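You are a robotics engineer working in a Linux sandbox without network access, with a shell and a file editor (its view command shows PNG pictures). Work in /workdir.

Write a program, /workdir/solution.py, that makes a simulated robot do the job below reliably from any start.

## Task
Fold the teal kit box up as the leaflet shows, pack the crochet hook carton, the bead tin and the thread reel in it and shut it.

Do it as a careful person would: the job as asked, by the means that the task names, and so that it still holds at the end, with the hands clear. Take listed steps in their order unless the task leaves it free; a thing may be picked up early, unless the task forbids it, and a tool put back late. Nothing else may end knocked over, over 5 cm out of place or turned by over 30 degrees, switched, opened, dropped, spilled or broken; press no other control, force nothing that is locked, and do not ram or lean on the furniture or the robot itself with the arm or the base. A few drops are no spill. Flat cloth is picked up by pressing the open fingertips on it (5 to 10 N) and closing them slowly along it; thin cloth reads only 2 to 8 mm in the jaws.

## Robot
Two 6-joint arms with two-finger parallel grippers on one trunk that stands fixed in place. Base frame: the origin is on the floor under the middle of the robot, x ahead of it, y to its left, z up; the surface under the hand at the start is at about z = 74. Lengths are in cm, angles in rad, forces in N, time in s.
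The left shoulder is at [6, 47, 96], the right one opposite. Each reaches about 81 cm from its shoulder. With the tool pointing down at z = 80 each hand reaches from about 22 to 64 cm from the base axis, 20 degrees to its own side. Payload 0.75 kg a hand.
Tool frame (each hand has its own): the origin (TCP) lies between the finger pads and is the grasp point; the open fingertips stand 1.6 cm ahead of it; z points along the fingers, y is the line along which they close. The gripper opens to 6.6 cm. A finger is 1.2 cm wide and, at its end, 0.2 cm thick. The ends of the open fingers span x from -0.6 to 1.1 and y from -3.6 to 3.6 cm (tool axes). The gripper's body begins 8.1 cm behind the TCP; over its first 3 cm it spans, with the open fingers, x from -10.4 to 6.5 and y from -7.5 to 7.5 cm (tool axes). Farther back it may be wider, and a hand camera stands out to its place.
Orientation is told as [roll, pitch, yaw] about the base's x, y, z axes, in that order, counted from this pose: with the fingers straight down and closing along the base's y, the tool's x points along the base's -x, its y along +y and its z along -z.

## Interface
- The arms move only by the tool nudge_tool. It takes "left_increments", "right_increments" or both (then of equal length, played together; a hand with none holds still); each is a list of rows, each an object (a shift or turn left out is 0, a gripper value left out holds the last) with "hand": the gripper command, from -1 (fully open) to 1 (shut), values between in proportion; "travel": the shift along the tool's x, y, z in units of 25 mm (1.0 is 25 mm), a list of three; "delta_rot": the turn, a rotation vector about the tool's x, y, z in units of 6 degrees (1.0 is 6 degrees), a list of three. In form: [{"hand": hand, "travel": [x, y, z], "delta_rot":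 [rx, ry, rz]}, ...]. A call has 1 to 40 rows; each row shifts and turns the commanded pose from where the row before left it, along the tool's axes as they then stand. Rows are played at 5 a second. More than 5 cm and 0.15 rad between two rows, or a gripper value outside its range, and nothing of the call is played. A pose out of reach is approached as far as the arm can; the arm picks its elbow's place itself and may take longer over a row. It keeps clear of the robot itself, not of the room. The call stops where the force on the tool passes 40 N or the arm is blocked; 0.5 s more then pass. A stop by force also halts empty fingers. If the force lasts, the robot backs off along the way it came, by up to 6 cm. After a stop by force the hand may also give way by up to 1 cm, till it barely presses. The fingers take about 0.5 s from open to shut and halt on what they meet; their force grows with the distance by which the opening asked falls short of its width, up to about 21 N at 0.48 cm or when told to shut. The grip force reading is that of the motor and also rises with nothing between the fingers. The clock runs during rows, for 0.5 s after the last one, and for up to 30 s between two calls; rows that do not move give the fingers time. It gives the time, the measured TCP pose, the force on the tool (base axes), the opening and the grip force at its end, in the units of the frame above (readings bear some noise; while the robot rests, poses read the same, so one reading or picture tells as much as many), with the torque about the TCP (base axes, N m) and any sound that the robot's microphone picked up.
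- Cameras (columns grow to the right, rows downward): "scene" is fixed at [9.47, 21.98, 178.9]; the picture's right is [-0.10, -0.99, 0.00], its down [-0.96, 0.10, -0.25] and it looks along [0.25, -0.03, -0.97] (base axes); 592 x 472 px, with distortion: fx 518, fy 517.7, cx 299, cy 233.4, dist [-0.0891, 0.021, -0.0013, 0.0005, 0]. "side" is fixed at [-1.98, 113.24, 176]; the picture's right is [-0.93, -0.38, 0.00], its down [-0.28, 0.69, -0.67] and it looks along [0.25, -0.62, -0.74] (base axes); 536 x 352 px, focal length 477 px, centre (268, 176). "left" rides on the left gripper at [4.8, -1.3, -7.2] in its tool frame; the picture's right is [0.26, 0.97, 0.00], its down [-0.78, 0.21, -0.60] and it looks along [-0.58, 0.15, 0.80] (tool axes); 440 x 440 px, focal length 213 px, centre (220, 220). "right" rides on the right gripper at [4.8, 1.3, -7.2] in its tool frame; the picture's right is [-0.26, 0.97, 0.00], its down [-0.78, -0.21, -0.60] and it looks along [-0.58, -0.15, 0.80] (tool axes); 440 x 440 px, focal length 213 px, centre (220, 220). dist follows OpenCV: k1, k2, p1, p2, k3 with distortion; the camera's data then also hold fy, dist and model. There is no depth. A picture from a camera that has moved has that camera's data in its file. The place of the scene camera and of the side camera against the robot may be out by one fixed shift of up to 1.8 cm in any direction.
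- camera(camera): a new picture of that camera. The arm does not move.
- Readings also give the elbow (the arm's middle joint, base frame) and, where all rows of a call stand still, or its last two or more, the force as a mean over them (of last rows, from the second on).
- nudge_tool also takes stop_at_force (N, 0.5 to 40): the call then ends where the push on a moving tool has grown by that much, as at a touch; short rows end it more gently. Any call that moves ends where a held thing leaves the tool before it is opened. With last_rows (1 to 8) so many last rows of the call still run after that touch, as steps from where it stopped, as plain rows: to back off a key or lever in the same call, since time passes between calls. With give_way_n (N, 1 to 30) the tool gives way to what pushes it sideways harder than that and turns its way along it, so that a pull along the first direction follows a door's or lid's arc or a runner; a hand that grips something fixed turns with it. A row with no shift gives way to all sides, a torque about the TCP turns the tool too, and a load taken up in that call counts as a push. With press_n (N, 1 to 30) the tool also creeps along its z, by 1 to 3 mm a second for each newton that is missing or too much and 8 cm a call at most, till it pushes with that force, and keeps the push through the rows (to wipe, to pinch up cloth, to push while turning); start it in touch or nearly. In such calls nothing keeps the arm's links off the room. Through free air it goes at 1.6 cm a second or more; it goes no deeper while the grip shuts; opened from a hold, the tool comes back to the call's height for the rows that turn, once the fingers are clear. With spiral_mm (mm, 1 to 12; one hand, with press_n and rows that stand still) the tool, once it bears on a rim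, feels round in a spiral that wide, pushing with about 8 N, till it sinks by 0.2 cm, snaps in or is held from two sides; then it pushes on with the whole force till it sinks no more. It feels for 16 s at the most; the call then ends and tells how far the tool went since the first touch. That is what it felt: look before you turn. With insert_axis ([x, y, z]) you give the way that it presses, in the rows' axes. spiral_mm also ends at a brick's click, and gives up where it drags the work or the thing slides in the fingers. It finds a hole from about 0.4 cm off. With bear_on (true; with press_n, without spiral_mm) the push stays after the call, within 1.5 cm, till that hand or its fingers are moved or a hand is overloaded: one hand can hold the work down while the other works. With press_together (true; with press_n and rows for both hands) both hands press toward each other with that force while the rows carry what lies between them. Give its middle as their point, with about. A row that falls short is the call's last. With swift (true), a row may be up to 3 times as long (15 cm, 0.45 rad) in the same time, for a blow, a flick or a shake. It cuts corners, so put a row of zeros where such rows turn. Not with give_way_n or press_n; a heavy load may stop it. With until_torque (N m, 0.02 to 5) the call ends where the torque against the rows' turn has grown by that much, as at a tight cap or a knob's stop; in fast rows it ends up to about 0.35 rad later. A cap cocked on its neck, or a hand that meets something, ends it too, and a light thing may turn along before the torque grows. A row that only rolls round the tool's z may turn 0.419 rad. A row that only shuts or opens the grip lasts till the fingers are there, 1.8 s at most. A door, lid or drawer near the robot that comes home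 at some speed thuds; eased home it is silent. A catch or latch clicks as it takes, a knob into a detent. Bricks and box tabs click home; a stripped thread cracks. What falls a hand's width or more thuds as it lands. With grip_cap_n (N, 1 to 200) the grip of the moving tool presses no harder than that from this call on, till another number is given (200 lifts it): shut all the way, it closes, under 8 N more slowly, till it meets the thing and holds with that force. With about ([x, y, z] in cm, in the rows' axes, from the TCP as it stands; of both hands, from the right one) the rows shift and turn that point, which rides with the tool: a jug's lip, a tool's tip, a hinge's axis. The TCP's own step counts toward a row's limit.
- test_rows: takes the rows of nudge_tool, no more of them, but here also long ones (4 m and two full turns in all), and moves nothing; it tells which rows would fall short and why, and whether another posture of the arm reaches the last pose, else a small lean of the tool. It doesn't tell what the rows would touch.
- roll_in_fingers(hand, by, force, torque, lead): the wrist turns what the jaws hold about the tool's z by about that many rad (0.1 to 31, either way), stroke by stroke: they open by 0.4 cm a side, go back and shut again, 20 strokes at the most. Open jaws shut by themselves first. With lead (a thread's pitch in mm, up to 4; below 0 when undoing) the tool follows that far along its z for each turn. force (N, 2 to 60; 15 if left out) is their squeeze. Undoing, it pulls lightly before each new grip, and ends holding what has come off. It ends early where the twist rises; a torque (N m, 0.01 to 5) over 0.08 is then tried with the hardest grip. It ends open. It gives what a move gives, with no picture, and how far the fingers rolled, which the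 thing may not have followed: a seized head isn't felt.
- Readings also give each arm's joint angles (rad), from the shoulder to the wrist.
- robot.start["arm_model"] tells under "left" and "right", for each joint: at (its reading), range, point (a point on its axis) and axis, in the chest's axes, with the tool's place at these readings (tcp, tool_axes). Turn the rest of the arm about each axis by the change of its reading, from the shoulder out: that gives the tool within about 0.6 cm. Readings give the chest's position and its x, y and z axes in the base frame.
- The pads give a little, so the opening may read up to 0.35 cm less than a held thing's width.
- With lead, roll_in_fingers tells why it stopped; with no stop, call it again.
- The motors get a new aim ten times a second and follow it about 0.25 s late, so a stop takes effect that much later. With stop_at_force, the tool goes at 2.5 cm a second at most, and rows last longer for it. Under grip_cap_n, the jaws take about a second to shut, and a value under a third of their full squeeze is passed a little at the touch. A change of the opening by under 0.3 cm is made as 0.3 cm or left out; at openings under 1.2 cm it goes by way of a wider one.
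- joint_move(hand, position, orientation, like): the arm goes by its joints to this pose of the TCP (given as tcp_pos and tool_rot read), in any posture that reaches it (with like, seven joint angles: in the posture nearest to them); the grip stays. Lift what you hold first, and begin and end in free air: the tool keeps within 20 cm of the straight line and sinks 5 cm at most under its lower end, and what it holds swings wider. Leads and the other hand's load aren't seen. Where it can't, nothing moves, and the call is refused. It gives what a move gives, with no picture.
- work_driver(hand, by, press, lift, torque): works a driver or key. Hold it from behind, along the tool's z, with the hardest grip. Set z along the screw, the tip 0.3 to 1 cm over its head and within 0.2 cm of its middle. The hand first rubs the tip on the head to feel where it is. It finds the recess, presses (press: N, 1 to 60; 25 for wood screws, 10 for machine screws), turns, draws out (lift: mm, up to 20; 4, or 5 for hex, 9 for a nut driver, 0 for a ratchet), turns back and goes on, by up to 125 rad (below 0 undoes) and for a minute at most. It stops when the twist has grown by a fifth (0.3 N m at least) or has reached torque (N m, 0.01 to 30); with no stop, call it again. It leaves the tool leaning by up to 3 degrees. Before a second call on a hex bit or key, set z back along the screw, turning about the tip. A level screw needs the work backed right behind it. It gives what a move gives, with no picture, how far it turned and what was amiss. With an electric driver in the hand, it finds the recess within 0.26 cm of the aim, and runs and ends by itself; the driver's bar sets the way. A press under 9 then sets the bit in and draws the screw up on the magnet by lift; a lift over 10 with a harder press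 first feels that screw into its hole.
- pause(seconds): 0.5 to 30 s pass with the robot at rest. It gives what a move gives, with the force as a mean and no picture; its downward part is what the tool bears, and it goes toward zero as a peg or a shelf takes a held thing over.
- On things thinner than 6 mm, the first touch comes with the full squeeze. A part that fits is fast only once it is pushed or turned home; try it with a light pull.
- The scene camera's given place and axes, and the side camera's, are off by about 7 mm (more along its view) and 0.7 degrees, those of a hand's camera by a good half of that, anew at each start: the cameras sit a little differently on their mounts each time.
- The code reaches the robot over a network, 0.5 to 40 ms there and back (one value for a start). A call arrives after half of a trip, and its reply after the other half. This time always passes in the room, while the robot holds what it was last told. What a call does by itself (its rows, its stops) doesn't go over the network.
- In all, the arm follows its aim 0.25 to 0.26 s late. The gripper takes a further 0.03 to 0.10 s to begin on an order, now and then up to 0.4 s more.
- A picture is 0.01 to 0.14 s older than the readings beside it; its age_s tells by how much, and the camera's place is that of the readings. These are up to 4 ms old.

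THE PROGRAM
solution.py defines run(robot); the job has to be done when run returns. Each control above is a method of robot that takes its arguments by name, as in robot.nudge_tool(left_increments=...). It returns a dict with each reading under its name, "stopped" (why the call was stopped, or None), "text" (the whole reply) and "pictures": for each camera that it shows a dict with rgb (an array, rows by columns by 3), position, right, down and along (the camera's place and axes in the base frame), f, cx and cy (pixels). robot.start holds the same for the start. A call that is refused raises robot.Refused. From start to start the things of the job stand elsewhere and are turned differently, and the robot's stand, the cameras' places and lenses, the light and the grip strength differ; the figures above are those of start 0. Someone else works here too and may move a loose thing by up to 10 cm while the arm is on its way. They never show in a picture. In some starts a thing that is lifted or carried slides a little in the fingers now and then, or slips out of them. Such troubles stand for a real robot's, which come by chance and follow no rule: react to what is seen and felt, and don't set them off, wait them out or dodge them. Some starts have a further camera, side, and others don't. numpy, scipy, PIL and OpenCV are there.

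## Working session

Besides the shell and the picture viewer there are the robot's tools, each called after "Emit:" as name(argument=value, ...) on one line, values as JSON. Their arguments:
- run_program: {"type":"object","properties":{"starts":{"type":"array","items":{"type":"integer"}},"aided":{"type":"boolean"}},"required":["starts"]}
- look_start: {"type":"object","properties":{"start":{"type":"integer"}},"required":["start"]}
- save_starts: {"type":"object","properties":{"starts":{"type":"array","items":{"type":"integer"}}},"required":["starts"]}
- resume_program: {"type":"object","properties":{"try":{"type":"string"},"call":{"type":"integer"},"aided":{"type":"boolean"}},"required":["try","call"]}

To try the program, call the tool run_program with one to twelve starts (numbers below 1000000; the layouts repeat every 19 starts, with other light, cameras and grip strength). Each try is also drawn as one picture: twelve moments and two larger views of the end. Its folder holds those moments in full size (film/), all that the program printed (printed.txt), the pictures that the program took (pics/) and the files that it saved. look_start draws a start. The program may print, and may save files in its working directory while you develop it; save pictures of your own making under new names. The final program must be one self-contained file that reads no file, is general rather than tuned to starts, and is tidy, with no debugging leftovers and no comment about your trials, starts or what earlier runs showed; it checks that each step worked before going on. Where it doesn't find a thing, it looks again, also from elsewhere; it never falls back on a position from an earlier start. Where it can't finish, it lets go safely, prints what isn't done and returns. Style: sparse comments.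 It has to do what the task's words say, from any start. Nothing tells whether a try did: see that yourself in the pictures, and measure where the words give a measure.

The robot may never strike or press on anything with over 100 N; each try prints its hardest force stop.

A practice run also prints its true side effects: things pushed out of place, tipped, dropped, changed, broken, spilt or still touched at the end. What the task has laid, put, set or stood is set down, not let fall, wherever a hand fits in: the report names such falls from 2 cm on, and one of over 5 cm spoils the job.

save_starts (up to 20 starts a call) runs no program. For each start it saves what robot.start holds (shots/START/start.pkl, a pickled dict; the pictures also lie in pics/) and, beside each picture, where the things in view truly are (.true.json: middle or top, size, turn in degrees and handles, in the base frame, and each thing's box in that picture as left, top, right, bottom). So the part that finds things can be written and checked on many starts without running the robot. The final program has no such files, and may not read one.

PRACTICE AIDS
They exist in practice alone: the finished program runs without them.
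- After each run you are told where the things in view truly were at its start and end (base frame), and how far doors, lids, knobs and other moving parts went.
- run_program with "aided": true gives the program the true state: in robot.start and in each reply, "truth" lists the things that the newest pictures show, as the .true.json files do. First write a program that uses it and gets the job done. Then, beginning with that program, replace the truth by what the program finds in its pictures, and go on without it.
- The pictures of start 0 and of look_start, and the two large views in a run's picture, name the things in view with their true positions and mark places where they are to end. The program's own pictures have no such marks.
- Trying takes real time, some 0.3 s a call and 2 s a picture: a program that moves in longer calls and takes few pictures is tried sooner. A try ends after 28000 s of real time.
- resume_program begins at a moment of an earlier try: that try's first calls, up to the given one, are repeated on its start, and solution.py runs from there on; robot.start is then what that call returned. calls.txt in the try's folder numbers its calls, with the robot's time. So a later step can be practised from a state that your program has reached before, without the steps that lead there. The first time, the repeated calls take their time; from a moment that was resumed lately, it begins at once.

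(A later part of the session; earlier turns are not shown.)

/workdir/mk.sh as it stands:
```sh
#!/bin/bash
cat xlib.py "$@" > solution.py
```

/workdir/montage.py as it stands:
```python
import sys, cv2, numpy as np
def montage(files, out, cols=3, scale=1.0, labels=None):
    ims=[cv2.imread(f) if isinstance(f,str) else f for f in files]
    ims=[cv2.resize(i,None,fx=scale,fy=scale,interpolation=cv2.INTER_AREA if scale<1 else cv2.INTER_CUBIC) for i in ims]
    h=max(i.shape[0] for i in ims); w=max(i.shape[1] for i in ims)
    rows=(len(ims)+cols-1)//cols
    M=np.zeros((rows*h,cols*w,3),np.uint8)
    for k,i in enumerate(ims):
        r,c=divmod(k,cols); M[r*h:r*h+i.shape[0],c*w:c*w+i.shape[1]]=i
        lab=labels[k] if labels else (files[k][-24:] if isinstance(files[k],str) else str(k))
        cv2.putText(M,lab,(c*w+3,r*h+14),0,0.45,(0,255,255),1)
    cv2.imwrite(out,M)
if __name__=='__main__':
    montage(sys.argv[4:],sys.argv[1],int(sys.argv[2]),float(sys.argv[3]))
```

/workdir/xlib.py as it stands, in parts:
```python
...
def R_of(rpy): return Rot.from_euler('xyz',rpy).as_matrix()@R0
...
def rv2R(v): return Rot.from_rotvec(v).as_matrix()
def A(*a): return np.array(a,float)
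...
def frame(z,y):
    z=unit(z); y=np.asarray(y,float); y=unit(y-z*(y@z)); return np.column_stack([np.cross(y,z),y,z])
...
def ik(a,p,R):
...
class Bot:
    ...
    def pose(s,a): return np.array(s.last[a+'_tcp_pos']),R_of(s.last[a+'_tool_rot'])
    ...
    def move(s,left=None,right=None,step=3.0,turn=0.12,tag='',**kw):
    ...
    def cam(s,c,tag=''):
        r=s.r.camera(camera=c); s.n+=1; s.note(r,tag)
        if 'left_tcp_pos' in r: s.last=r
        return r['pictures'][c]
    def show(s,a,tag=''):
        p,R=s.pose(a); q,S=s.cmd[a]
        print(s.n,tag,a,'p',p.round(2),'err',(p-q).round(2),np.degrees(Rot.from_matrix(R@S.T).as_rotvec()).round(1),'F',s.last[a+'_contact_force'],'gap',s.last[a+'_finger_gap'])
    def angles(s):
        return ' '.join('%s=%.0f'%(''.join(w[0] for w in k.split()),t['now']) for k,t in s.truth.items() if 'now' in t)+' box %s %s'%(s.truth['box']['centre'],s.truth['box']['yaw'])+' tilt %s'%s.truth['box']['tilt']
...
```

View /workdir/v/m.png

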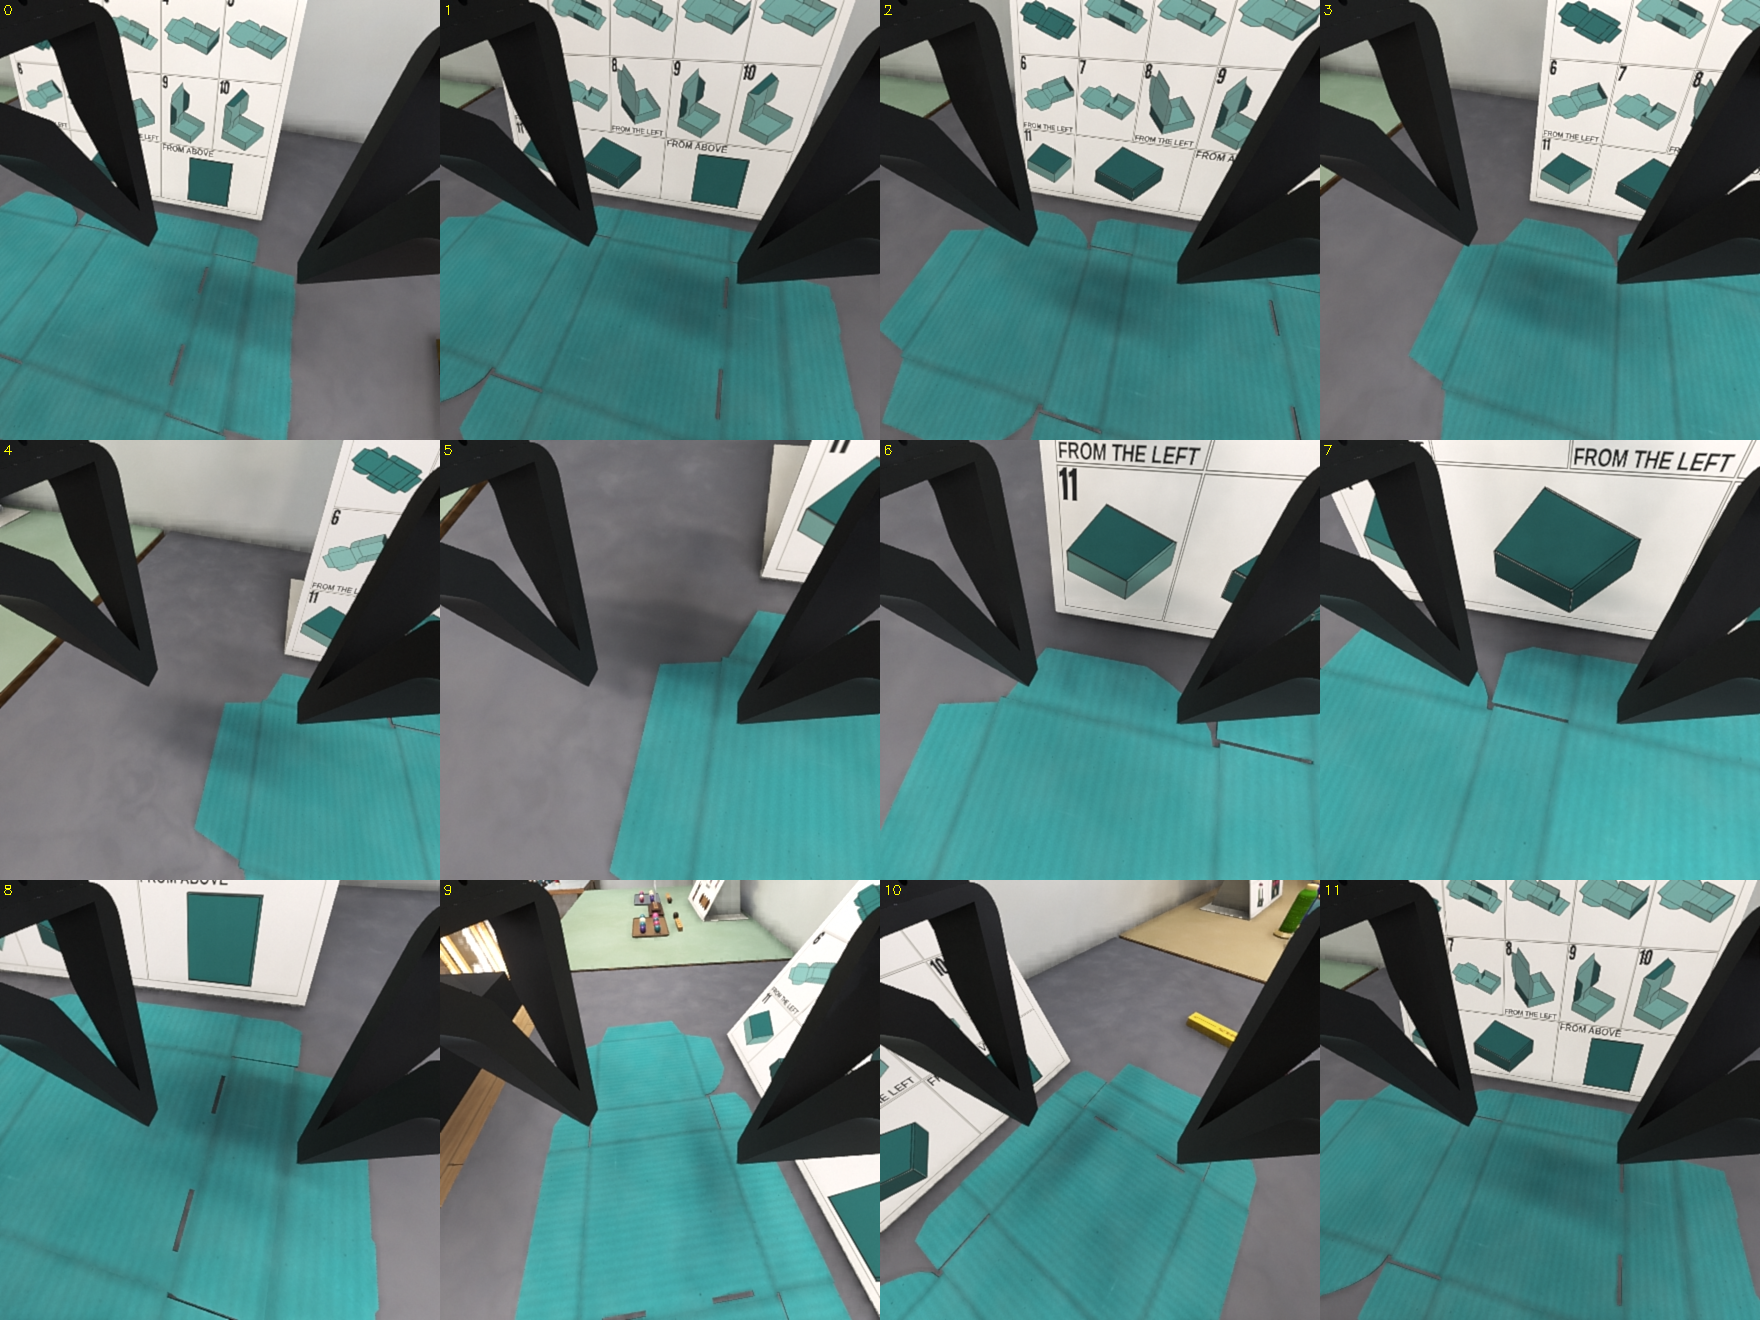

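View /workdir/v/m2.png

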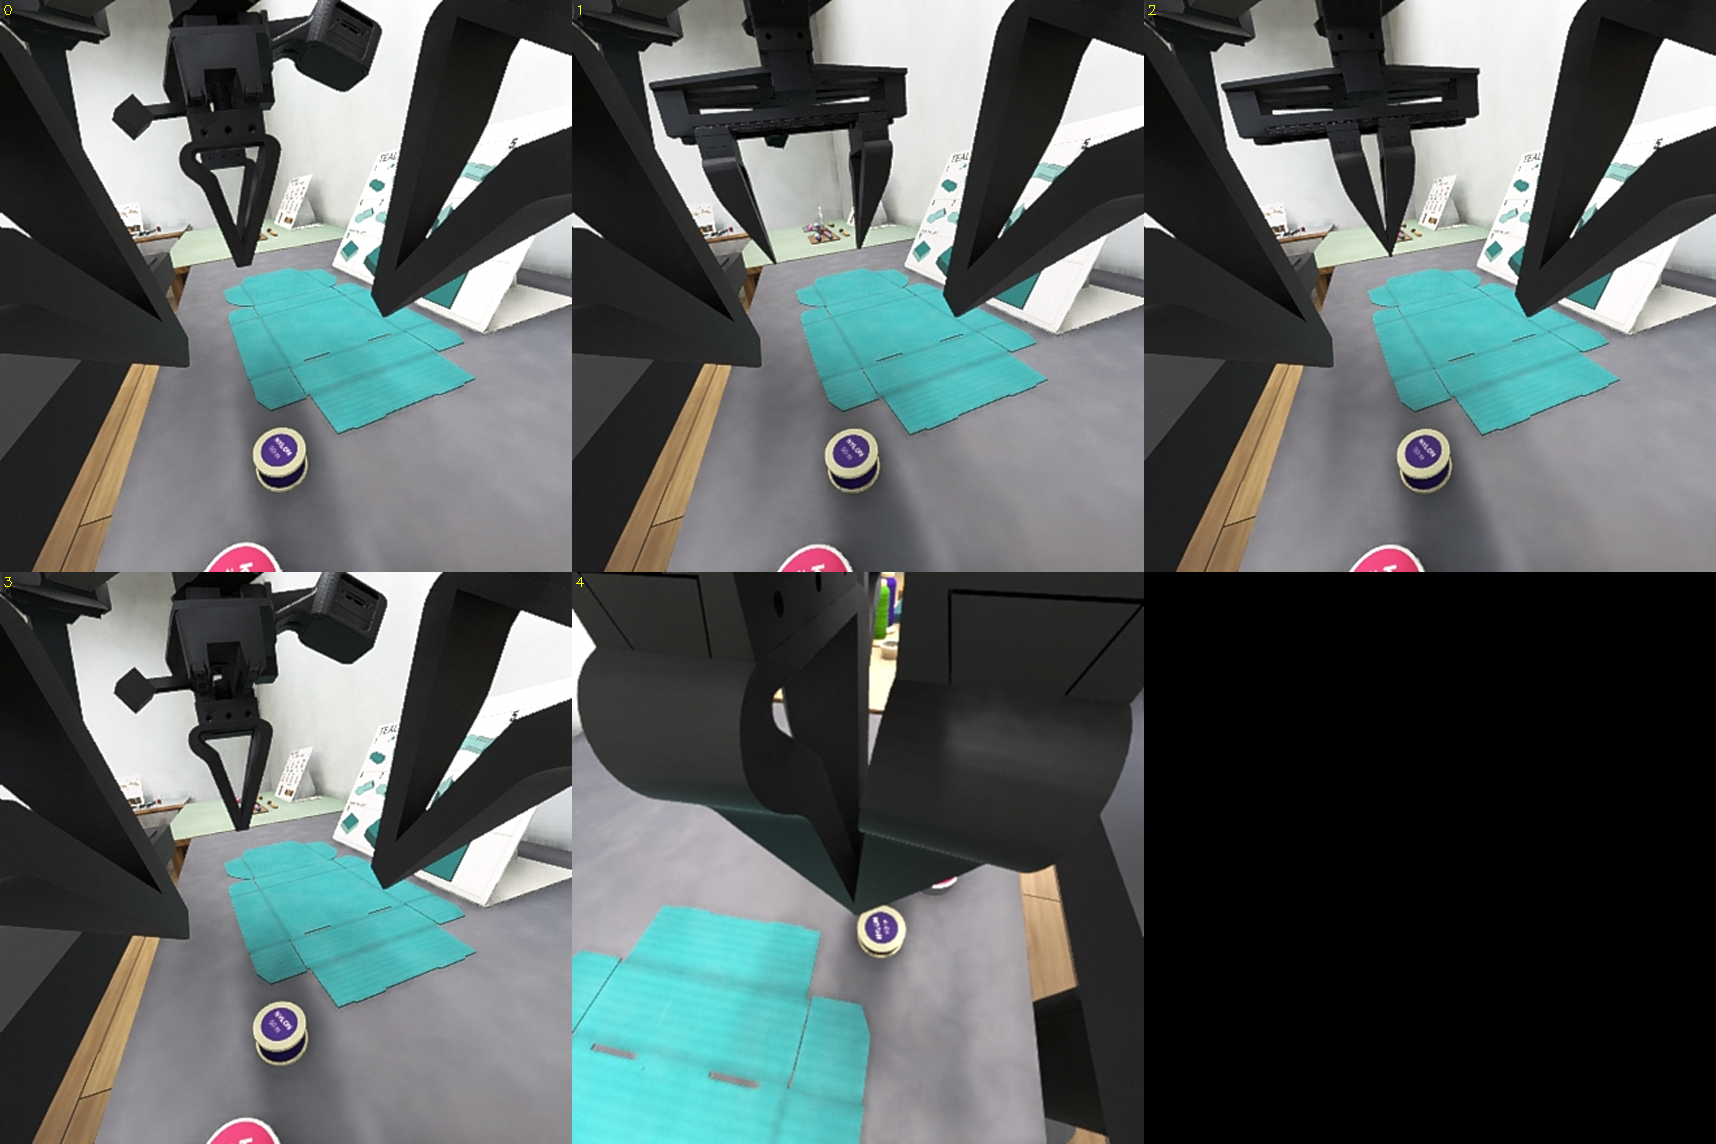

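```bash
cd /workdir; cat > rect.py <<'E'
from xlib import *
def project(c,P):
    d=np.asarray(P,float)-c['position']
    z=d@c['along']; x=d@c['right']/z; y=d@c['down']/z
    if 'dist' in c:
        k1,k2,p1,p2,k3=c['dist']; r=x*x+y*y; g=1+r*(k1+r*(k2+r*k3))
        x,y=x*g+2*p1*x*y+p2*(r+2*x*x),y*g+p1*(r+2*y*y)+2*p2*x*y
    uv=np.stack([c['f']*x+c['cx'],c.get('fy',c['f'])*y+c['cy']],-1)
    uv[z<=0.1]=-1e4
    return uv
def rect(c,box,ur=(-16,16),vr=(-22,38),s=20,z=74.15,grid=True):
    B=rv2R([0,0,np.radians(box['yaw'])])
    V,U=np.meshgrid(np.arange(vr[1],vr[0],-1/s),np.arange(ur[1],ur[0],-1/s))
    P=np.stack([U,V,0*U],-1)@B.T+A(box['centre'][0],box['centre'][1],z)
    uv=project(c,P).astype(np.float32)-.5
    im=cv2.remap(c['rgb'][...,::-1].copy(),uv[...,0],uv[...,1],cv2.INTER_CUBIC)
    if grid:
        for v in range(int(vr[0]),int(vr[1])+1):
            for u in range(int(ur[0]),int(ur[1])+1):
                cv2.circle(im,(int((vr[1]-v)*s),int((ur[1]-u)*s)),2 if (u%5==0 and v%5==0) else 0,(0,0,255),-1)
    return im
if __name__=='__main__':
    L=pickle.load(open('runs/006_start8/log.pkl','rb'))
    box=[t for t in L[0]['truth'] if t['name']=='teal kit box'][0]
    ims=[]
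    for r in L[1:]:
        for k,c in r['pictures'].items(): ims.append(rect(c,box,s=15)); print(len(ims)-1,k,r['n'],c['f'])
    from montage import montage
    montage([ims[i] for i in (0,1,2,3,9,13)],'v/m.png',2)
E
python3 rect.py; python3 - <<'E'
from xlib import *
import glob
D={}
for f in glob.glob('shots/*/pics/*.true.json'):
    T={t['name']:t for t in json.load(open(f))['things']}
    if 'teal kit box' not in T or 'teal kit box left side' not in T: continue
    c=A(*T['teal kit box']['centre']); d=c-A(*T['teal kit box left side']['centre']); 
    yaw=np.radians(T['teal kit box']['yaw'])
    for k,t in T.items():
        if 'pivot' in t:
            D.setdefault(k,[]).append(np.r_[rv2R([0,0,-yaw])@(A(*t['pivot'])-c),rv2R([0,0,-yaw])@(A(*t['centre'])-c),rv2R([0,0,-yaw])@A(*t['axis']),rv2R([0,0,-yaw])@(A(*t.get('handles',[t['centre']])[0])-c)])
for k,v in D.items(): print(k[13:],len(v),np.mean(v,0)[[0,1,3,4,6,7,9,10]].round(2))
E
```

```text
0 left 3 213.3
1 left 5 213.3
2 left 7 213.3
3 left 9 213.3
4 left 11 213.3
5 left 13 213.3
6 left 15 213.3
7 left 17 213.3
8 left 19 213.3
9 left 21 213.3
10 left 23 213.3
11 left 25 213.3
12 left 27 213.3
13 scene 29 583.5
14 right 31 213.3
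15 right 33 213.3
16 right 35 213.3
17 left 36 213.3
18 right 38 213.3
19 scene 39 583.5
left front ear 76 [-11.33  -8.24 -11.26 -11.18  -1.    -0.   -10.15 -13.45]
left side 76 [ -8.61  -0.03 -11.31  -0.03  -0.     1.   -11.31  -0.03]
inner wall 72 [  0.04 -14.35   0.03 -17.    -1.    -0.     0.04 -18.89]
front wall 76 [  0.02  -8.46   0.02 -11.18  -1.    -0.     0.02 -11.18]
wall top 68 [  0.03 -13.86   0.03 -14.11  -1.    -0.     0.03 -14.11]
left back ear 76 [-11.36   8.2  -11.29  11.07   1.     0.   -10.21  13.29]
back wall 76 [-0.03  8.45 -0.02 11.17  1.    0.   -0.02 11.17]
right front ear 52 [ 11.35  -8.2   11.28 -11.13  -1.    -0.    10.87 -13.41]
right side 72 [ 8.6   0.   11.32  0.03  0.   -1.   11.32  0.03]
left lid wing 48 [ -8.3   21.98 -10.46  22.3   -0.     1.   -12.21  23.62]
right back ear 56 [11.34  8.23 11.26 11.12  1.    0.   10.82 13.34]
lid 60 [-2.000e-02  1.385e+01 -4.000e-02  2.196e+01  1.000e+00  0.000e+00
 -4.000e-02  2.196e+01]
right lid wing 8 [ 8.16 22.03 10.28 22.4   0.   -1.   12.05 23.69]
lid flap 4 [-0.   30.12 -0.06 32.33  1.    0.   -0.04 34.04]
```

View /workdir/v/m.png

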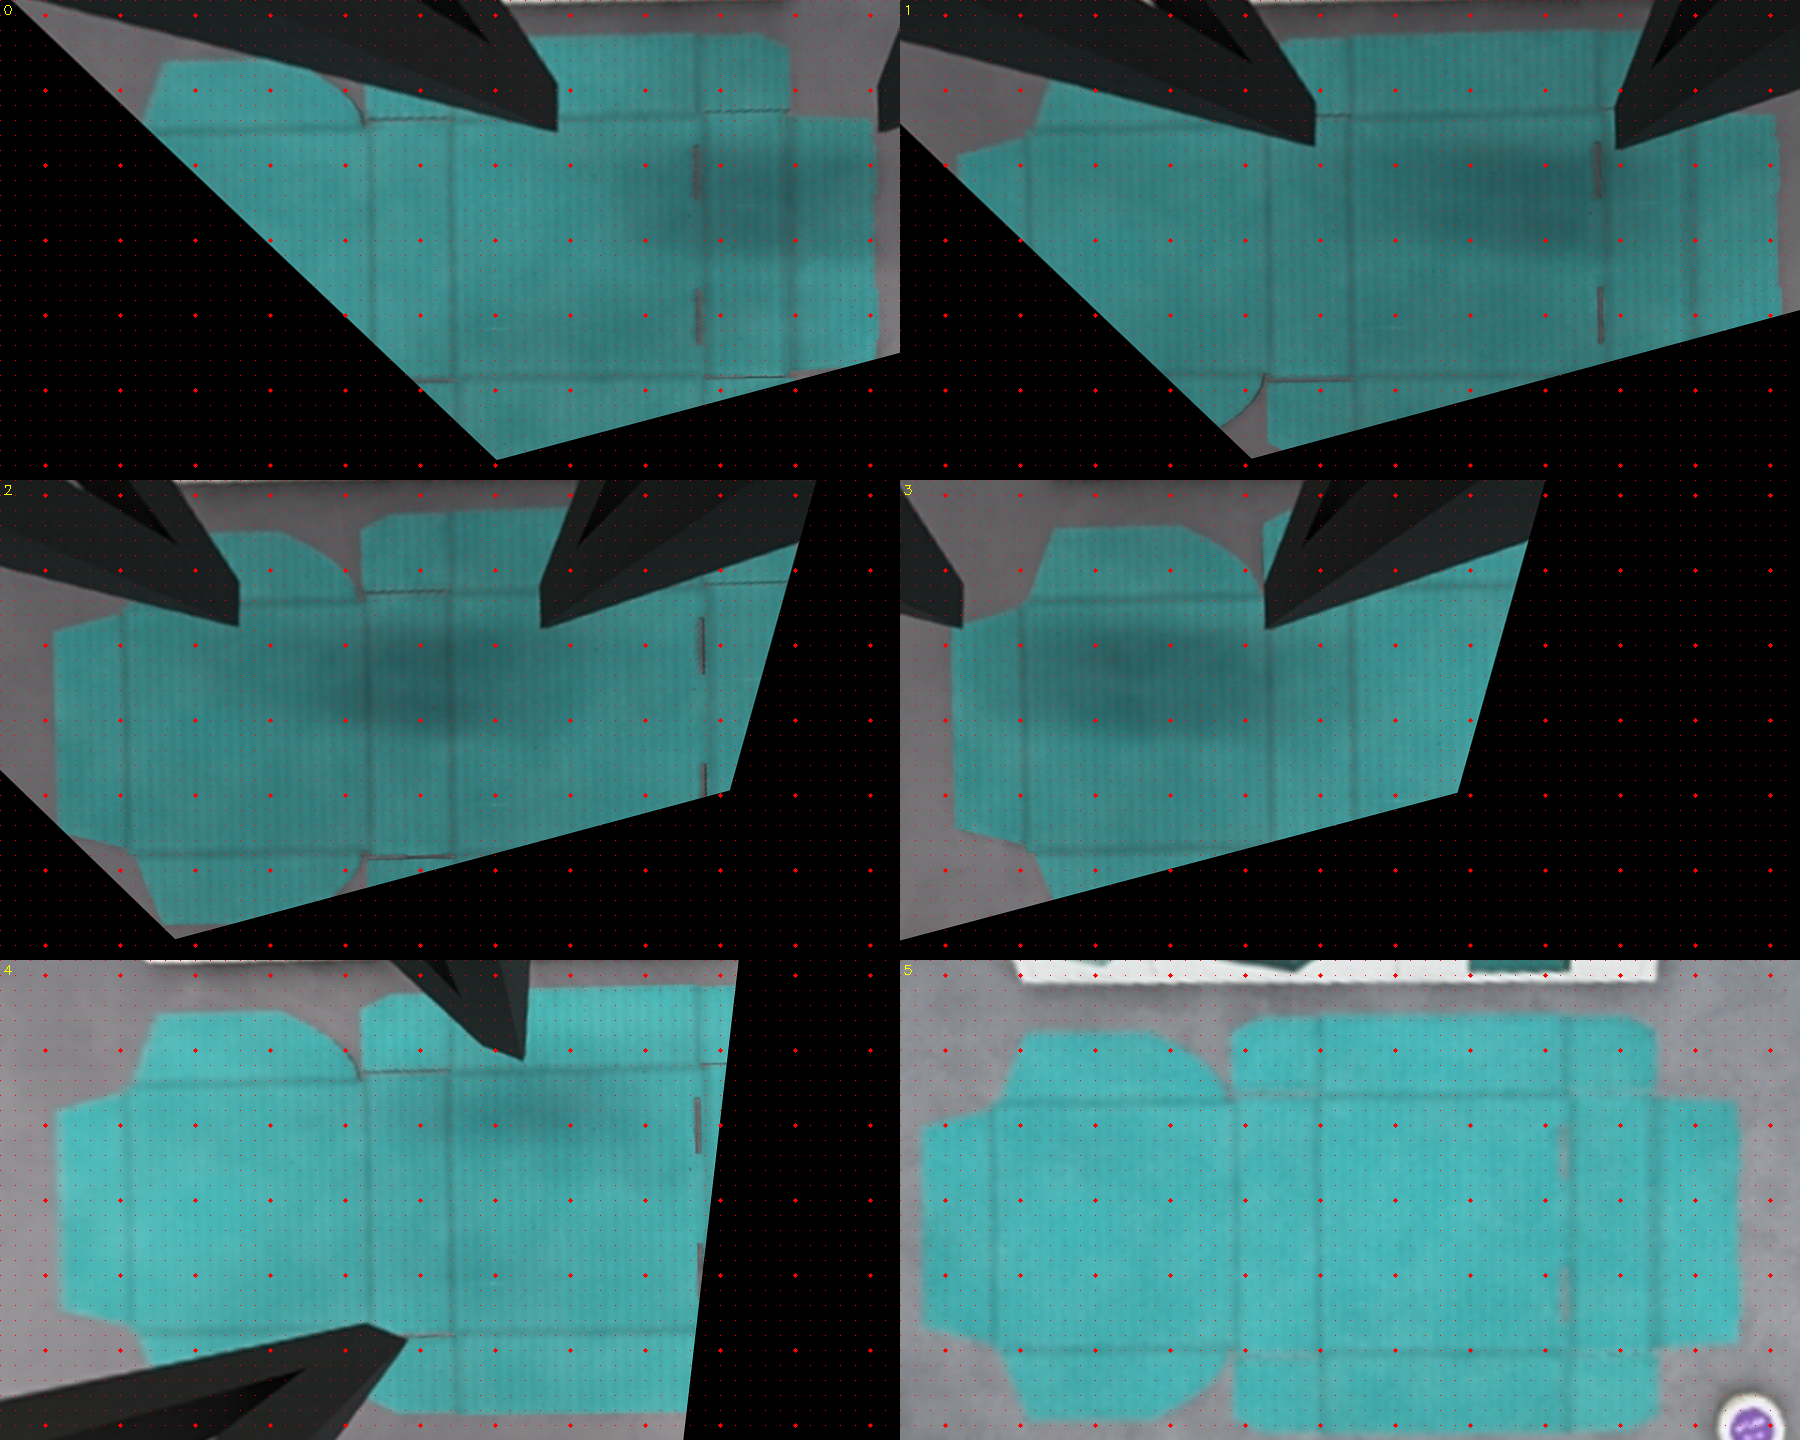

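```bash
cd /workdir; cat > top.py <<'E'
from rect import *
from montage import montage
def top(c,s=3.6,xr=(10,80),yr=(-50,70),z=74):
    Y,X=np.meshgrid(np.arange(yr[1],yr[0],-1/s),np.arange(xr[1],xr[0],-1/s))
    uv=project(c,np.stack([X,Y,0*X+z],-1)).astype(np.float32)-.5
    im=cv2.remap(c['rgb'][...,::-1].copy(),uv[...,0],uv[...,1],cv2.INTER_LINEAR)
    for x in range(20,80,10):
        for y in range(-40,70,10): cv2.circle(im,(int((yr[1]-y)*s),int((xr[1]-x)*s)),2 if y==0 else 1,(0,0,255),-1)
    for sy in (47,-47): cv2.circle(im,(int((yr[1]-sy)*s),int((xr[1]-6)*s)),int(59*s),(0,255,255),1)
    return im
if __name__=='__main__':
    montage([top(pickle.load(open(f'shots/{s}/start.pkl','rb'))['pictures']['scene']) for s in range(19)],'v/m.png',4)
E
python3 top.py
```

```text
(no output)
```

View /workdir/v/m.png

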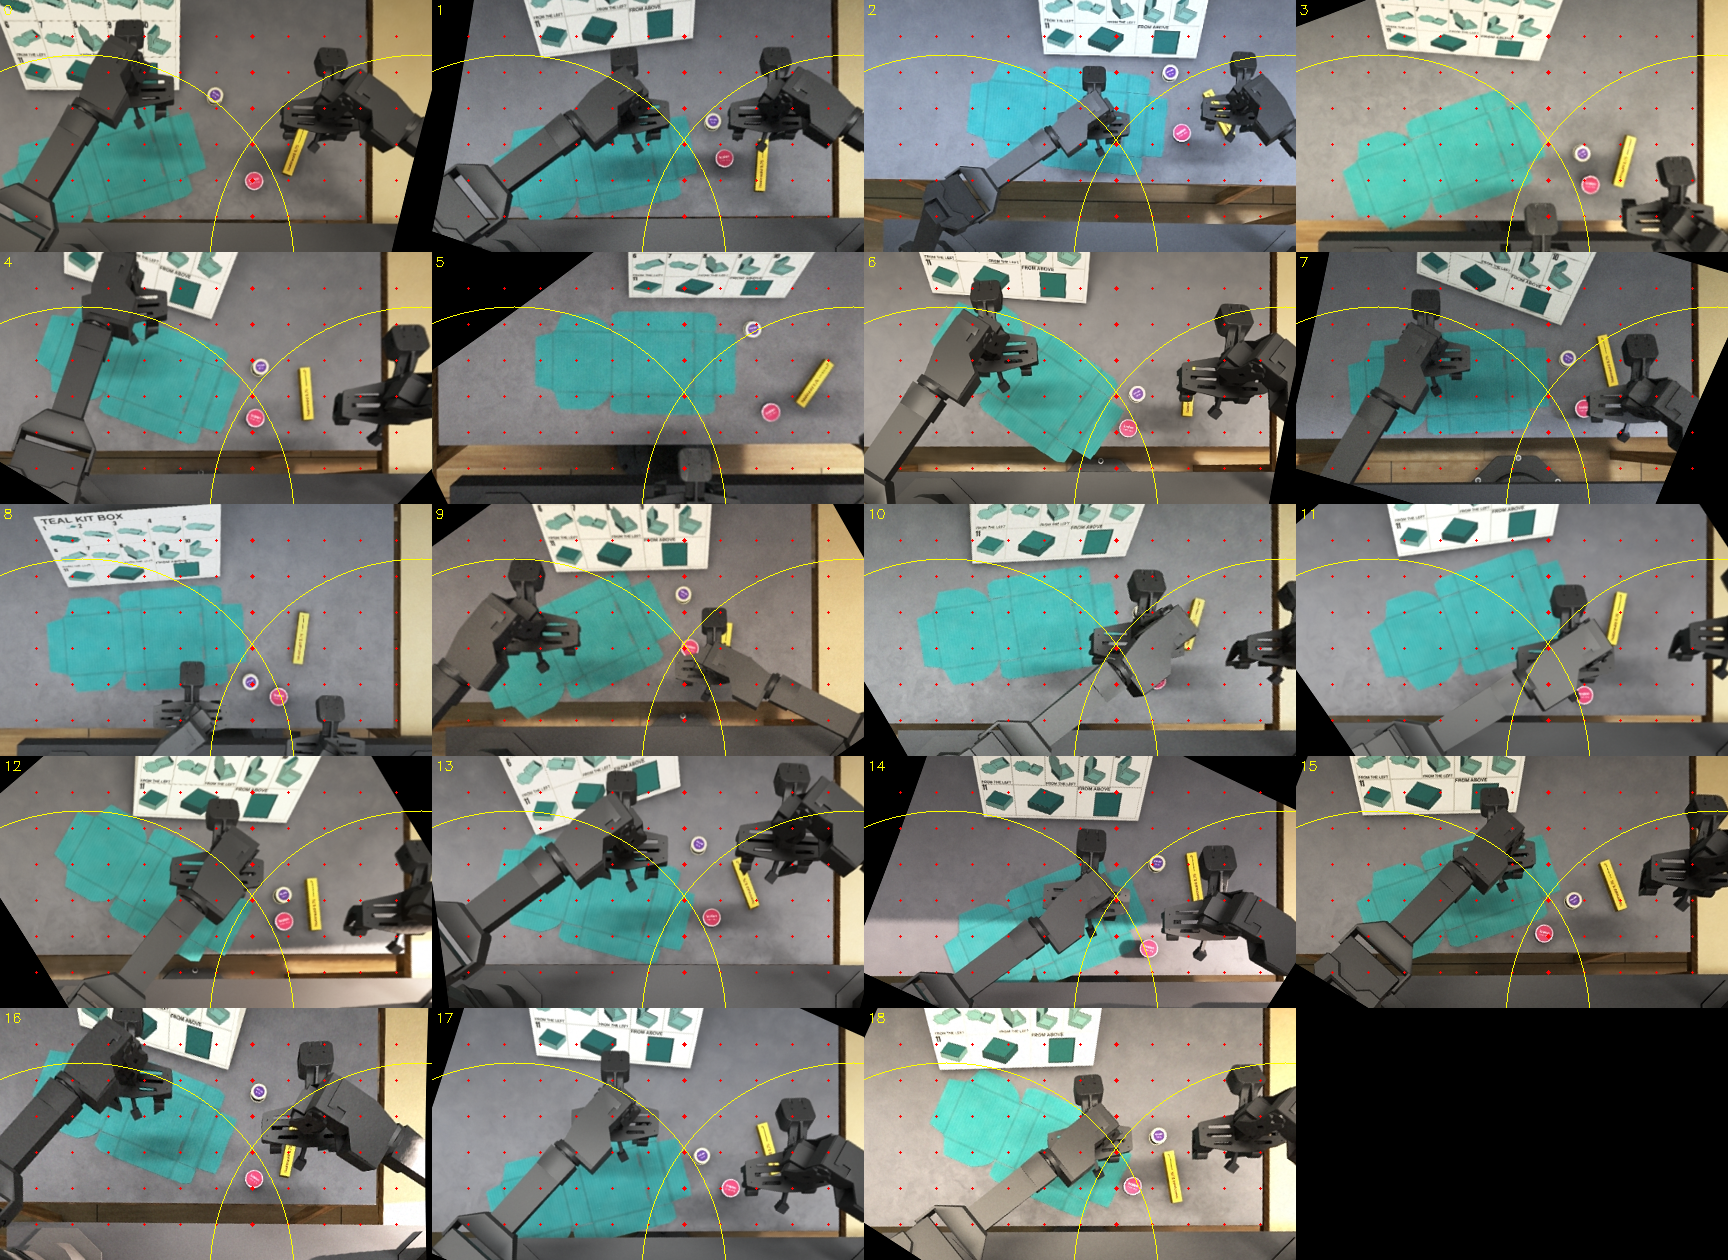

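```bash
cd /workdir; cat >> xlib.py <<'E'
def boxframe(b):
    t=b.truth['box']; B=rv2R([0,0,np.radians(t['yaw'])]); c=A(t['centre'][0],t['centre'][1],74)
    return (lambda u,v,h: c+B@A(u,v,h)),(lambda u,v,h: B@A(u,v,h))
def at(tip,R,y=0,gap=None,x=0): return (np.asarray(tip)-R@A(x,y,1.6),R,gap)
def tipof(b,a,y=0):
    p,R=b.pose(a); return p+R@A(0,y,1.6)
E
cat > e2.py <<'E'
def job(b):
    P,D=boxframe(b)
    RL=frame(D(0,-.5,-1),D(0,1,0))
    b.move(left=[at(P(0,2,8),RL,0,0),at(P(0,2,1.5),RL,0,0)]); b.show('left')
    b.move(left=[at(P(0,2,1.5),RL,0,0)],press_n=8,bear_on=True); b.show('left'); print(tipof(b,'left'))
    for tilt in (60,45,25):
        t=np.radians(tilt)
        RR=frame(D(0,np.sin(t),-np.cos(t)),D(0,1,0))
        print('ik',ik('right',*at(P(0,-22,0),RR,-3.3)[:2]))
        b.move(right=[at(P(0,-22,8),RR,-3.3,6.6),at(P(0,-22,1.5),RR,-3.3)]); b.show('right')
        b.move(right=[at(P(0,-22,-.7),RR,-3.3)],step=.5); b.show('right'); print(tipof(b,'right',-3.3))
        b.cam('right')
        for v in (-20,-19,-18):
            b.move(right=[at(P(0,v,-.7),RR,-3.3)],step=.5); b.show('right'); print(tipof(b,'right',-3.3),b.angles())
        b.cam('right'); print(b.angles())
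        b.move(right=[at(P(0,-18,2),RR,-3.3)],step=.5); b.show('right'); b.cam('right'); print(b.angles())
        b.move(right=[at(P(0,-23,3),RR,-3.3)]); b.cam('right'); print(b.angles())
        P,D=boxframe(b)
E
./mk.sh e2.py
```

```text
(no output)
```

Emit:
run_program(starts=[3], aided=true)

```text
start 3: the program ran to its end; ended at 32 s after 35 calls; force stops 0; side effects: none; picture: runs/007_start3/film.png
truly, at the start (base frame, cm): teal kit box middle [38.4, 22.2, 74.1], turned 19.0 degrees; crochet hook carton middle [36.2, -20.3, 74.8], turned -15.0 degrees; teal kit box inside top [38.4, 22.3, 74.2], turned 19.0 degrees; bead tin middle [29.8, -10.9, 74.9], turned -96.0 degrees; thread reel middle [38.3, -8.7, 74.9], turned -57.0 degrees; teal kit box left front ear middle [31.5, 7.9, 74.1], turned to -0.0 degrees (shut 90.0, open 0.0); teal kit box left side middle [27.7, 18.4, 74.1], turned to -0.0 degrees (shut 90.0, open 0.0); teal kit box inner wall middle [44.1, 6.1, 74.1], turned to -0.0 degrees (shut 90.0, open 0.0); teal kit box front wall middle [42.1, 11.6, 74.1], turned to -0.0 degrees (shut 90.0, open 0.0); teal kit box wall top middle [43.1, 8.9, 74.1], turned to -0.0 degrees (shut 90.0, open 0.0); teal kit box left back ear middle [24.1, 28.9, 74.1], turned to 0.0 degrees (shut 90.0, open 0.0); teal kit box back wall middle [34.7, 32.7, 74.1], turned to -0.0 degrees (shut 90.0, open 0.0); teal kit box right front ear middle [52.7, 15.4, 74.1], turned to -0.0 degrees (shut 90.0, open 0.0); teal kit box right side middle [49.1, 25.9, 74.1], turned to -0.0 degrees (shut 90.0, open 0.0); teal kit box left lid wing middle [21.2, 39.8, 74.1], turned to 0.0 degrees (shut 90.0, open 0.0)
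truly, at the end (base frame, cm): teal kit box middle [37.5, 24.8, 74.1], turned 19.0 degrees; crochet hook carton middle [36.2, -20.3, 74.8], turned -15.0 degrees; teal kit box inside top [37.4, 24.9, 74.2], turned 19.0 degrees; bead tin middle [29.8, -10.9, 74.9], turned -96.0 degrees; thread reel middle [38.3, -8.7, 74.9], turned -57.0 degrees; teal kit box inner wall middle [43.0, 8.7, 74.1], turned to -0.0 degrees (shut 90.0, open 0.0); teal kit box wall top middle [42.1, 11.4, 74.1], turned to 0.0 degrees (shut 90.0, open 0.0); teal kit box front wall middle [41.1, 14.2, 74.1], turned to 0.0 degrees (shut 90.0, open 0.0); teal kit box right side middle [48.1, 28.5, 74.1], turned to 0.0 degrees (shut 90.0, open 0.0); teal kit box left side middle [26.8, 21.0, 74.1], turned to -0.0 degrees (shut 90.0, open 0.0); teal kit box back wall middle [33.8, 35.3, 74.1], turned to -0.0 degrees (shut 90.0, open 0.0); teal kit box right front ear middle [51.8, 17.9, 74.1], turned to 0.0 degrees (shut 90.0, open 0.0); teal kit box left front ear middle [30.5, 10.5, 74.1], turned to 0.0 degrees (shut 90.0, open 0.0); teal kit box right back ear middle [44.5, 38.9, 74.1], turned to -0.0 degrees (shut 90.0, open 0.0); teal kit box left back ear middle [23.2, 31.5, 74.1], turned to 0.0 degrees (shut 90.0, open 0.0); teal kit box lid middle [30.2, 45.5, 74.1], turned to 0.0 degrees (shut 90.0, open 0.0)
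truly, parts that move: teal kit box left front ear turns from 90 (shut) to 0 (open) degrees: -0 at the start, -0 to -0 on the way, 0 at the end; teal kit box left side turns from 90 (shut) to 0 (open) degrees: -0 at the start, -0 to -0 on the way, -0 at the end; teal kit box inner wall turns from 90 (shut) to 0 (open) degrees: -0 at the start, -0 to -0 on the way, -0 at the end; teal kit box front wall turns from 90 (shut) to 0 (open) degrees: -0 at the start, -0 to -0 on the way, 0 at the end; teal kit box wall top turns from 90 (shut) to 0 (open) degrees: -0 at the start, -0 to -0 on the way, 0 at the end; teal kit box left back ear turns from 90 (shut) to 0 (open) degrees: 0 at the start, 0 to 0 on the way, 0 at the end; teal kit box back wall turns from 90 (shut) to 0 (open) degrees: -0 at the start, -0 to -0 on the way, -0 at the end; teal kit box right front ear turns from 90 (shut) to 0 (open) degrees: -0 at the start, -0 to -0 on the way, 0 at the end
, -8.2] gap 6.58
lfe=0 ls=-0 iw=-0 fw=0 wt=0 lbe=0 bw=-0 rfe=0 rs=0 llw=0 rbe=-0 l=0 box [37.5, 24.8, 74.1] 19.0 tilt 0
lfe=0 ls=-0 iw=-0 fw=0 wt=0 lbe=0 bw=-0 rfe=0 rs=0 llw=0 rbe=-0 l=0 box [37.5, 24.8, 74.1] 19.0 tilt 0
ik None
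   >> 25 None ['right hand out of reach, approached as far as the arm can: row 3 (row 3: joint 2 at its end (1 is at the shoulder); short by 0.6 cm and 0.035 rad)']
25  right p [44.05  5.79 84.95] err [0. 0. 0.] [0. 0. 0.] F [-9.3, -10.7, 0.5] gap 6.61
   >> 26 None ['right hand out of reach, approached as far as the arm can: row 9 (row 9: joint 2 at its end (1 is at the shoulder); short by 0.5 cm and 0.0 rad)']
26  right p [43.94  5.65 80.25] err [0. 0. 0.] [0. 0. 0.] F [9.1, 8.9, 0.2] gap 6.61
[44.65313221  3.51036927 77.3580417 ]
   >> 28 None ['right hand out of reach, approached as far as the arm can: row 2 (row 2: joint 2 at its end (1 is at the shoulder); short by 0.5 cm and 0.0 rad)']
28  right p [43.81  5.82 80.15] err [0. 0. 0.] [0. 0. 0.] F [7.5, 7.6, 1.4] gap 6.61
[44.53563174  3.6845701  77.25804604] lfe=0 ls=-0 iw=-0 fw=0 wt=0 lbe=0 bw=-0 rfe=0 rs=0 llw=0 rbe=-0 l=0 box [37.5, 24.8, 74.1] 19.0 tilt 0
   >> 29 None ['right hand out of reach, approached as far as the arm can: row 2 (row 2: joint 2 at its end (1 is at the shoulder); short by 0.6 cm and 0.0 rad)']
29  right p [43.67  6.03 79.84] err [0. 0. 0.] [0. 0. 0.] F [6.8, 7.2, 1.5] gap 6.61
[44.40507132  3.89771278 76.94811111] lfe=0 ls=-0 iw=-0 fw=0 wt=0 lbe=0 bw=-0 rfe=0 rs=0 llw=0 rbe=-0 l=0 box [37.5, 24.8, 74.1] 19.0 tilt 0
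   >> 30 None ['right hand out of reach, approached as far as the arm can: row 2 (row 2: joint 2 at its end (1 is at the shoulder); short by 0.6 cm and 0.0 rad)']
30  right p [43.51  6.19 79.65] err [0. 0. 0.] [0. 0. 0.] F [-3.3, -5.6, 1.7] gap 6.61
[44.25055597  4.05954861 76.75815738] lfe=0 ls=-0 iw=-0 fw=0 wt=0 lbe=0 bw=-0 rfe=0 rs=0 llw=0 rbe=-0 l=0 box [37.5, 24.8, 74.1] 19.0 tilt 0
lfe=0 ls=-0 iw=-0 fw=0 wt=0 lbe=0 bw=-0 rfe=0 rs=0 llw=0 rbe=-0 l=0 box [37.5, 24.8, 74.1] 19.0 tilt 0
   >> 32 None ['right hand out of reach, approached as far as the arm can: row 2 (row 2: joint 2 at its end (1 is at the shoulder); short by 0.6 cm and 0.0 rad)']
32  right p [43.16  6.49 79.68] err [0. 0. 0.] [0. 0. 0.] F [-14.3, -17.7, 2.1] gap 6.61
lfe=0 ls=-0 iw=-0 fw=0 wt=0 lbe=0 bw=-0 rfe=0 rs=0 llw=0 rbe=-0 l=0 box [37.5, 24.8, 74.1] 19.0 tilt 0
lfe=0 ls=-0 iw=-0 fw=0 wt=0 lbe=0 bw=-0 rfe=0 rs=0 llw=0 rbe=-0 l=0 box [37.5, 24.8, 74.1] 19.0 tilt 0
```

```bash
cd /workdir; head -36 runs/007_start3/printed.txt | cut -c1-200 | sed 's/lfe.*box/box/'; cat > pm.py <<'E'
import glob,cv2,sys
from montage import montage
run=sorted(glob.glob('runs/*'))[-1] if sys.argv[1]=='-' else glob.glob('runs/%03d_*'%int(sys.argv[1]))[0]
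fs=[f for f in sorted(glob.glob(run+'/pics/*.png')) if '/000_' not in f]
if len(sys.argv)>4: fs=eval('fs'+sys.argv[4]) if ':' in sys.argv[4] else [fs[i] for i in eval(sys.argv[4])]
ims=[cv2.imread(f) for f in fs]
ims=[cv2.rotate(i,cv2.ROTATE_180) if ('left' in f or 'right' in f) else i for i,f in zip(ims,fs)]
montage(ims,'v/m.png',int(sys.argv[2]),float(sys.argv[3]),[f.split('/')[-1] for f in fs]); print(len(fs))
E
python3 pm.py - 4 0.8 [:8]
```

```text
1  left p [37.56 24.32 77.42] err [ 0.04 -0.45  0.49] [-0.9 -0.3 -0.4] F [-2.4, 1.3, 5.2] gap 0.0
2  left p [37.52 24.38 77.06] err [ 0.   -0.39  0.13] [-0.8  0.   0.1] F [-3.4, 3.2, 5.9] gap 0.0
[37.7529364  23.68478732 75.63788187]
ik [ 0.62092977  1.13880582  0.77574502  1.22260585  1.08226065 -0.3755059
 56.09327394]
3  right p [45.36  1.83 79.37] err [-0.12  0.18  0.21] [-0.   0.1  0.3] F [-15.6, -13.0, 5.6] gap 6.61
4  right p [45.5   1.9  77.67] err [0.02 0.25 0.71] [0.3 0.1 0.1] F [-15.6, -12.9, 9.6] gap 6.58
[45.57947437  1.67022579 74.01064382]
6  right p [45.47  3.18 77.69] err [ 0.64 -0.36  0.73] [ 0.4 -0.3 -0.5] F [-14.5, -17.3, 11.7] gap 6.58
[45.57146335  2.95757317 74.03073348] box [38.4, 22.2, 74.1] 19.0 tilt 0
7  right p [44.85  4.38 77.68] err [ 0.35 -0.11  0.72] [ 0.5 -0.3 -0.2] F [-15.0, -14.4, 8.4] gap 6.58
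[44.9513969   4.1615482  74.02049218] box [38.3, 22.4, 74.1] 19.0 tilt 0
8  right p [44.42  5.37 77.66] err [ 0.25 -0.06  0.7 ] [ 0.5 -0.1 -0.2] F [-16.1, -14.7, 8.9] gap 6.58
[44.51446803  5.14919036 74.00044827] box [37.9, 23.4, 74.1] 19.0 tilt 0
box [37.9, 23.4, 74.1] 19.0 tilt 0
10  right p [44.1   5.15 77.64] err [-0.07 -0.28 -2.02] [-0.8  1.  -0.4] F [17.9, 15.3, -10.0] gap 6.58
box [37.9, 23.4, 74.1] 19.0 tilt 0
box [37.9, 23.4, 74.1] 19.0 tilt 0
ik [ 7.12216588e-01  1.12430529e+00  6.58260495e-01  8.78630571e-01
  1.02123683e+00 -4.73042780e-02  5.73418671e+01]
14  right p [44.67  3.68 79.41] err [-0.   -0.06  0.45] [0. 0. 0.] F [-15.2, -13.4, 5.2] gap 6.61
15  right p [44.73  3.77 77.43] err [0.06 0.03 0.67] [ 0.1 -0.1 -0.1] F [-14.9, -14.1, 6.0] gap 6.58
[45.12428654  2.64027879 73.96326261]
17  right p [44.43  5.51 77.43] err [ 0.41 -0.12  0.67] [ 0.4 -0.3 -0.4] F [-16.7, -16.5, 6.5] gap 6.61
[44.82954665  4.39661685 73.95858236] box [37.9, 23.4, 74.1] 19.0 tilt 0
18  right p [44.03  6.5  77.43] err [ 0.34 -0.07  0.67] [ 0.6 -0.3 -0.3] F [-18.0, -17.2, 5.6] gap 6.58
[44.43614554  5.396228   73.95627964] box [37.8, 23.7, 74.1] 19.0 tilt 0
19  right p [43.58  7.49 77.42] err [ 0.21 -0.03  0.66] [ 0.6 -0.3 -0.3] F [-17.9, -17.2, 7.3] gap 6.58
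[43.98614554  6.386228   73.94627964] box [37.5, 24.8, 74.1] 19.0 tilt 0
box [37.5, 24.8, 74.1] 19.0 tilt 0
21  right p [43.32  7.09 77.38] err [-0.05 -0.43 -2.08] [-0.8  0.9 -0.3] F [16.9, 16.7, -8.2] gap 6.58
box [37.5, 24.8, 74.1] 19.0 tilt 0
box [37.5, 24.8, 74.1] 19.0 tilt 0
ik None
   >> 25 None ['right hand out of reach, approached as far as the arm can: row 3 (row 3: joint 2 at its end (1 is at the shoulder); short by 0.6 cm and 0.035 rad)']
25  right p [44.05  5.79 84.95] err [0. 0. 0.] [0. 0. 0.] F [-9.3, -10.7, 0.5] gap 6.61
8
```

View /workdir/v/m.png

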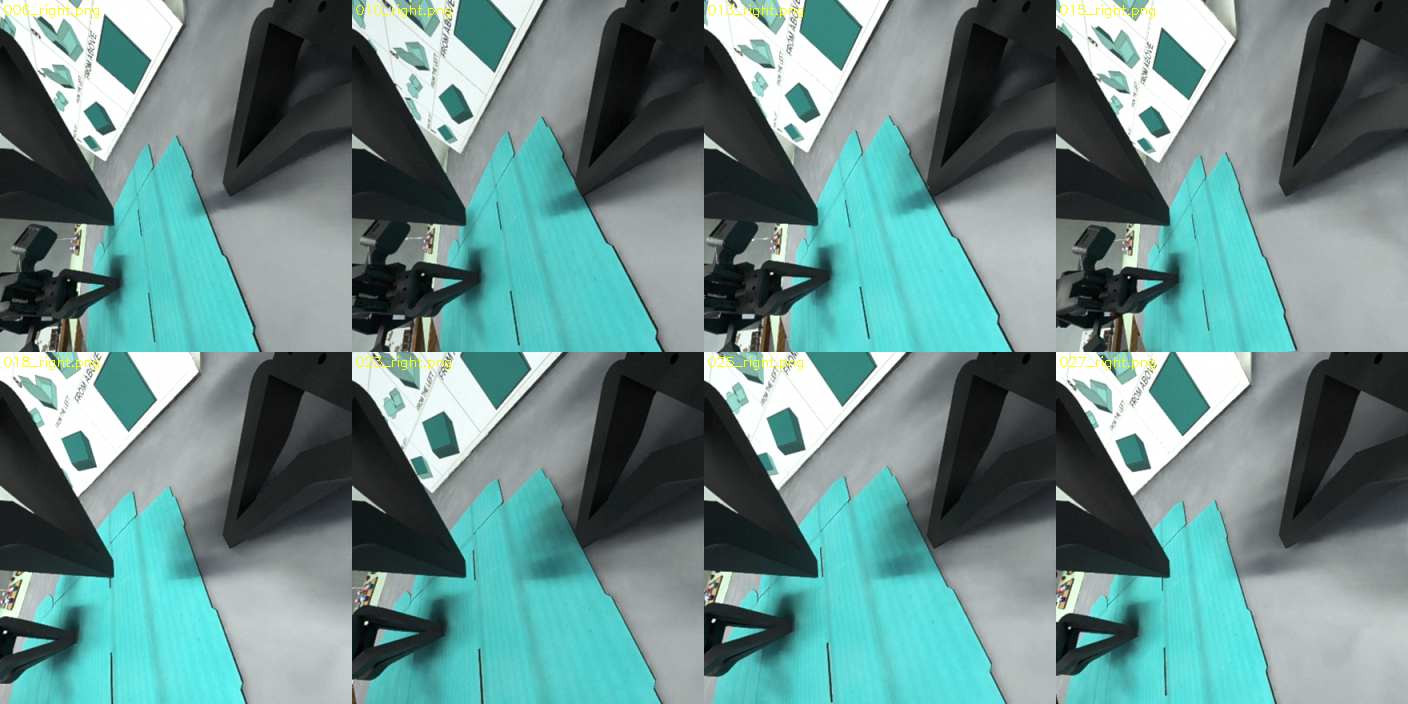

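```bash
cd /workdir; cat > e3.py <<'E'
def job(b):
    rng=np.random.default_rng(1)
    for k in range(70):
        w={}
        for a,sg in (('left',1),('right',-1)):
            while True:
                p0,S0=b.cmd[a]
                if k%5==0:
                    q=A(rng.uniform(28,46),sg*rng.uniform(12,35),rng.uniform(86,98)); S=R_of((rng.uniform(-.7,.7),rng.uniform(-.4,.4),rng.uniform(-1,1)))
                else:
                    q=p0+rng.normal(0,1.2,3); S=rv2R(rng.normal(0,.05,3))@S0
                j=ik(a,q,S)
                if j is not None and j[1]<1.1 and j[4]>.5 and j[4]<2 and abs(j[3])<1.5 and j[2]>.3 and q[2]>84: break
            w[a]=[(q,S)]
        b.move(**w)
E
./mk.sh e3.py
```

```text
(no output)
```

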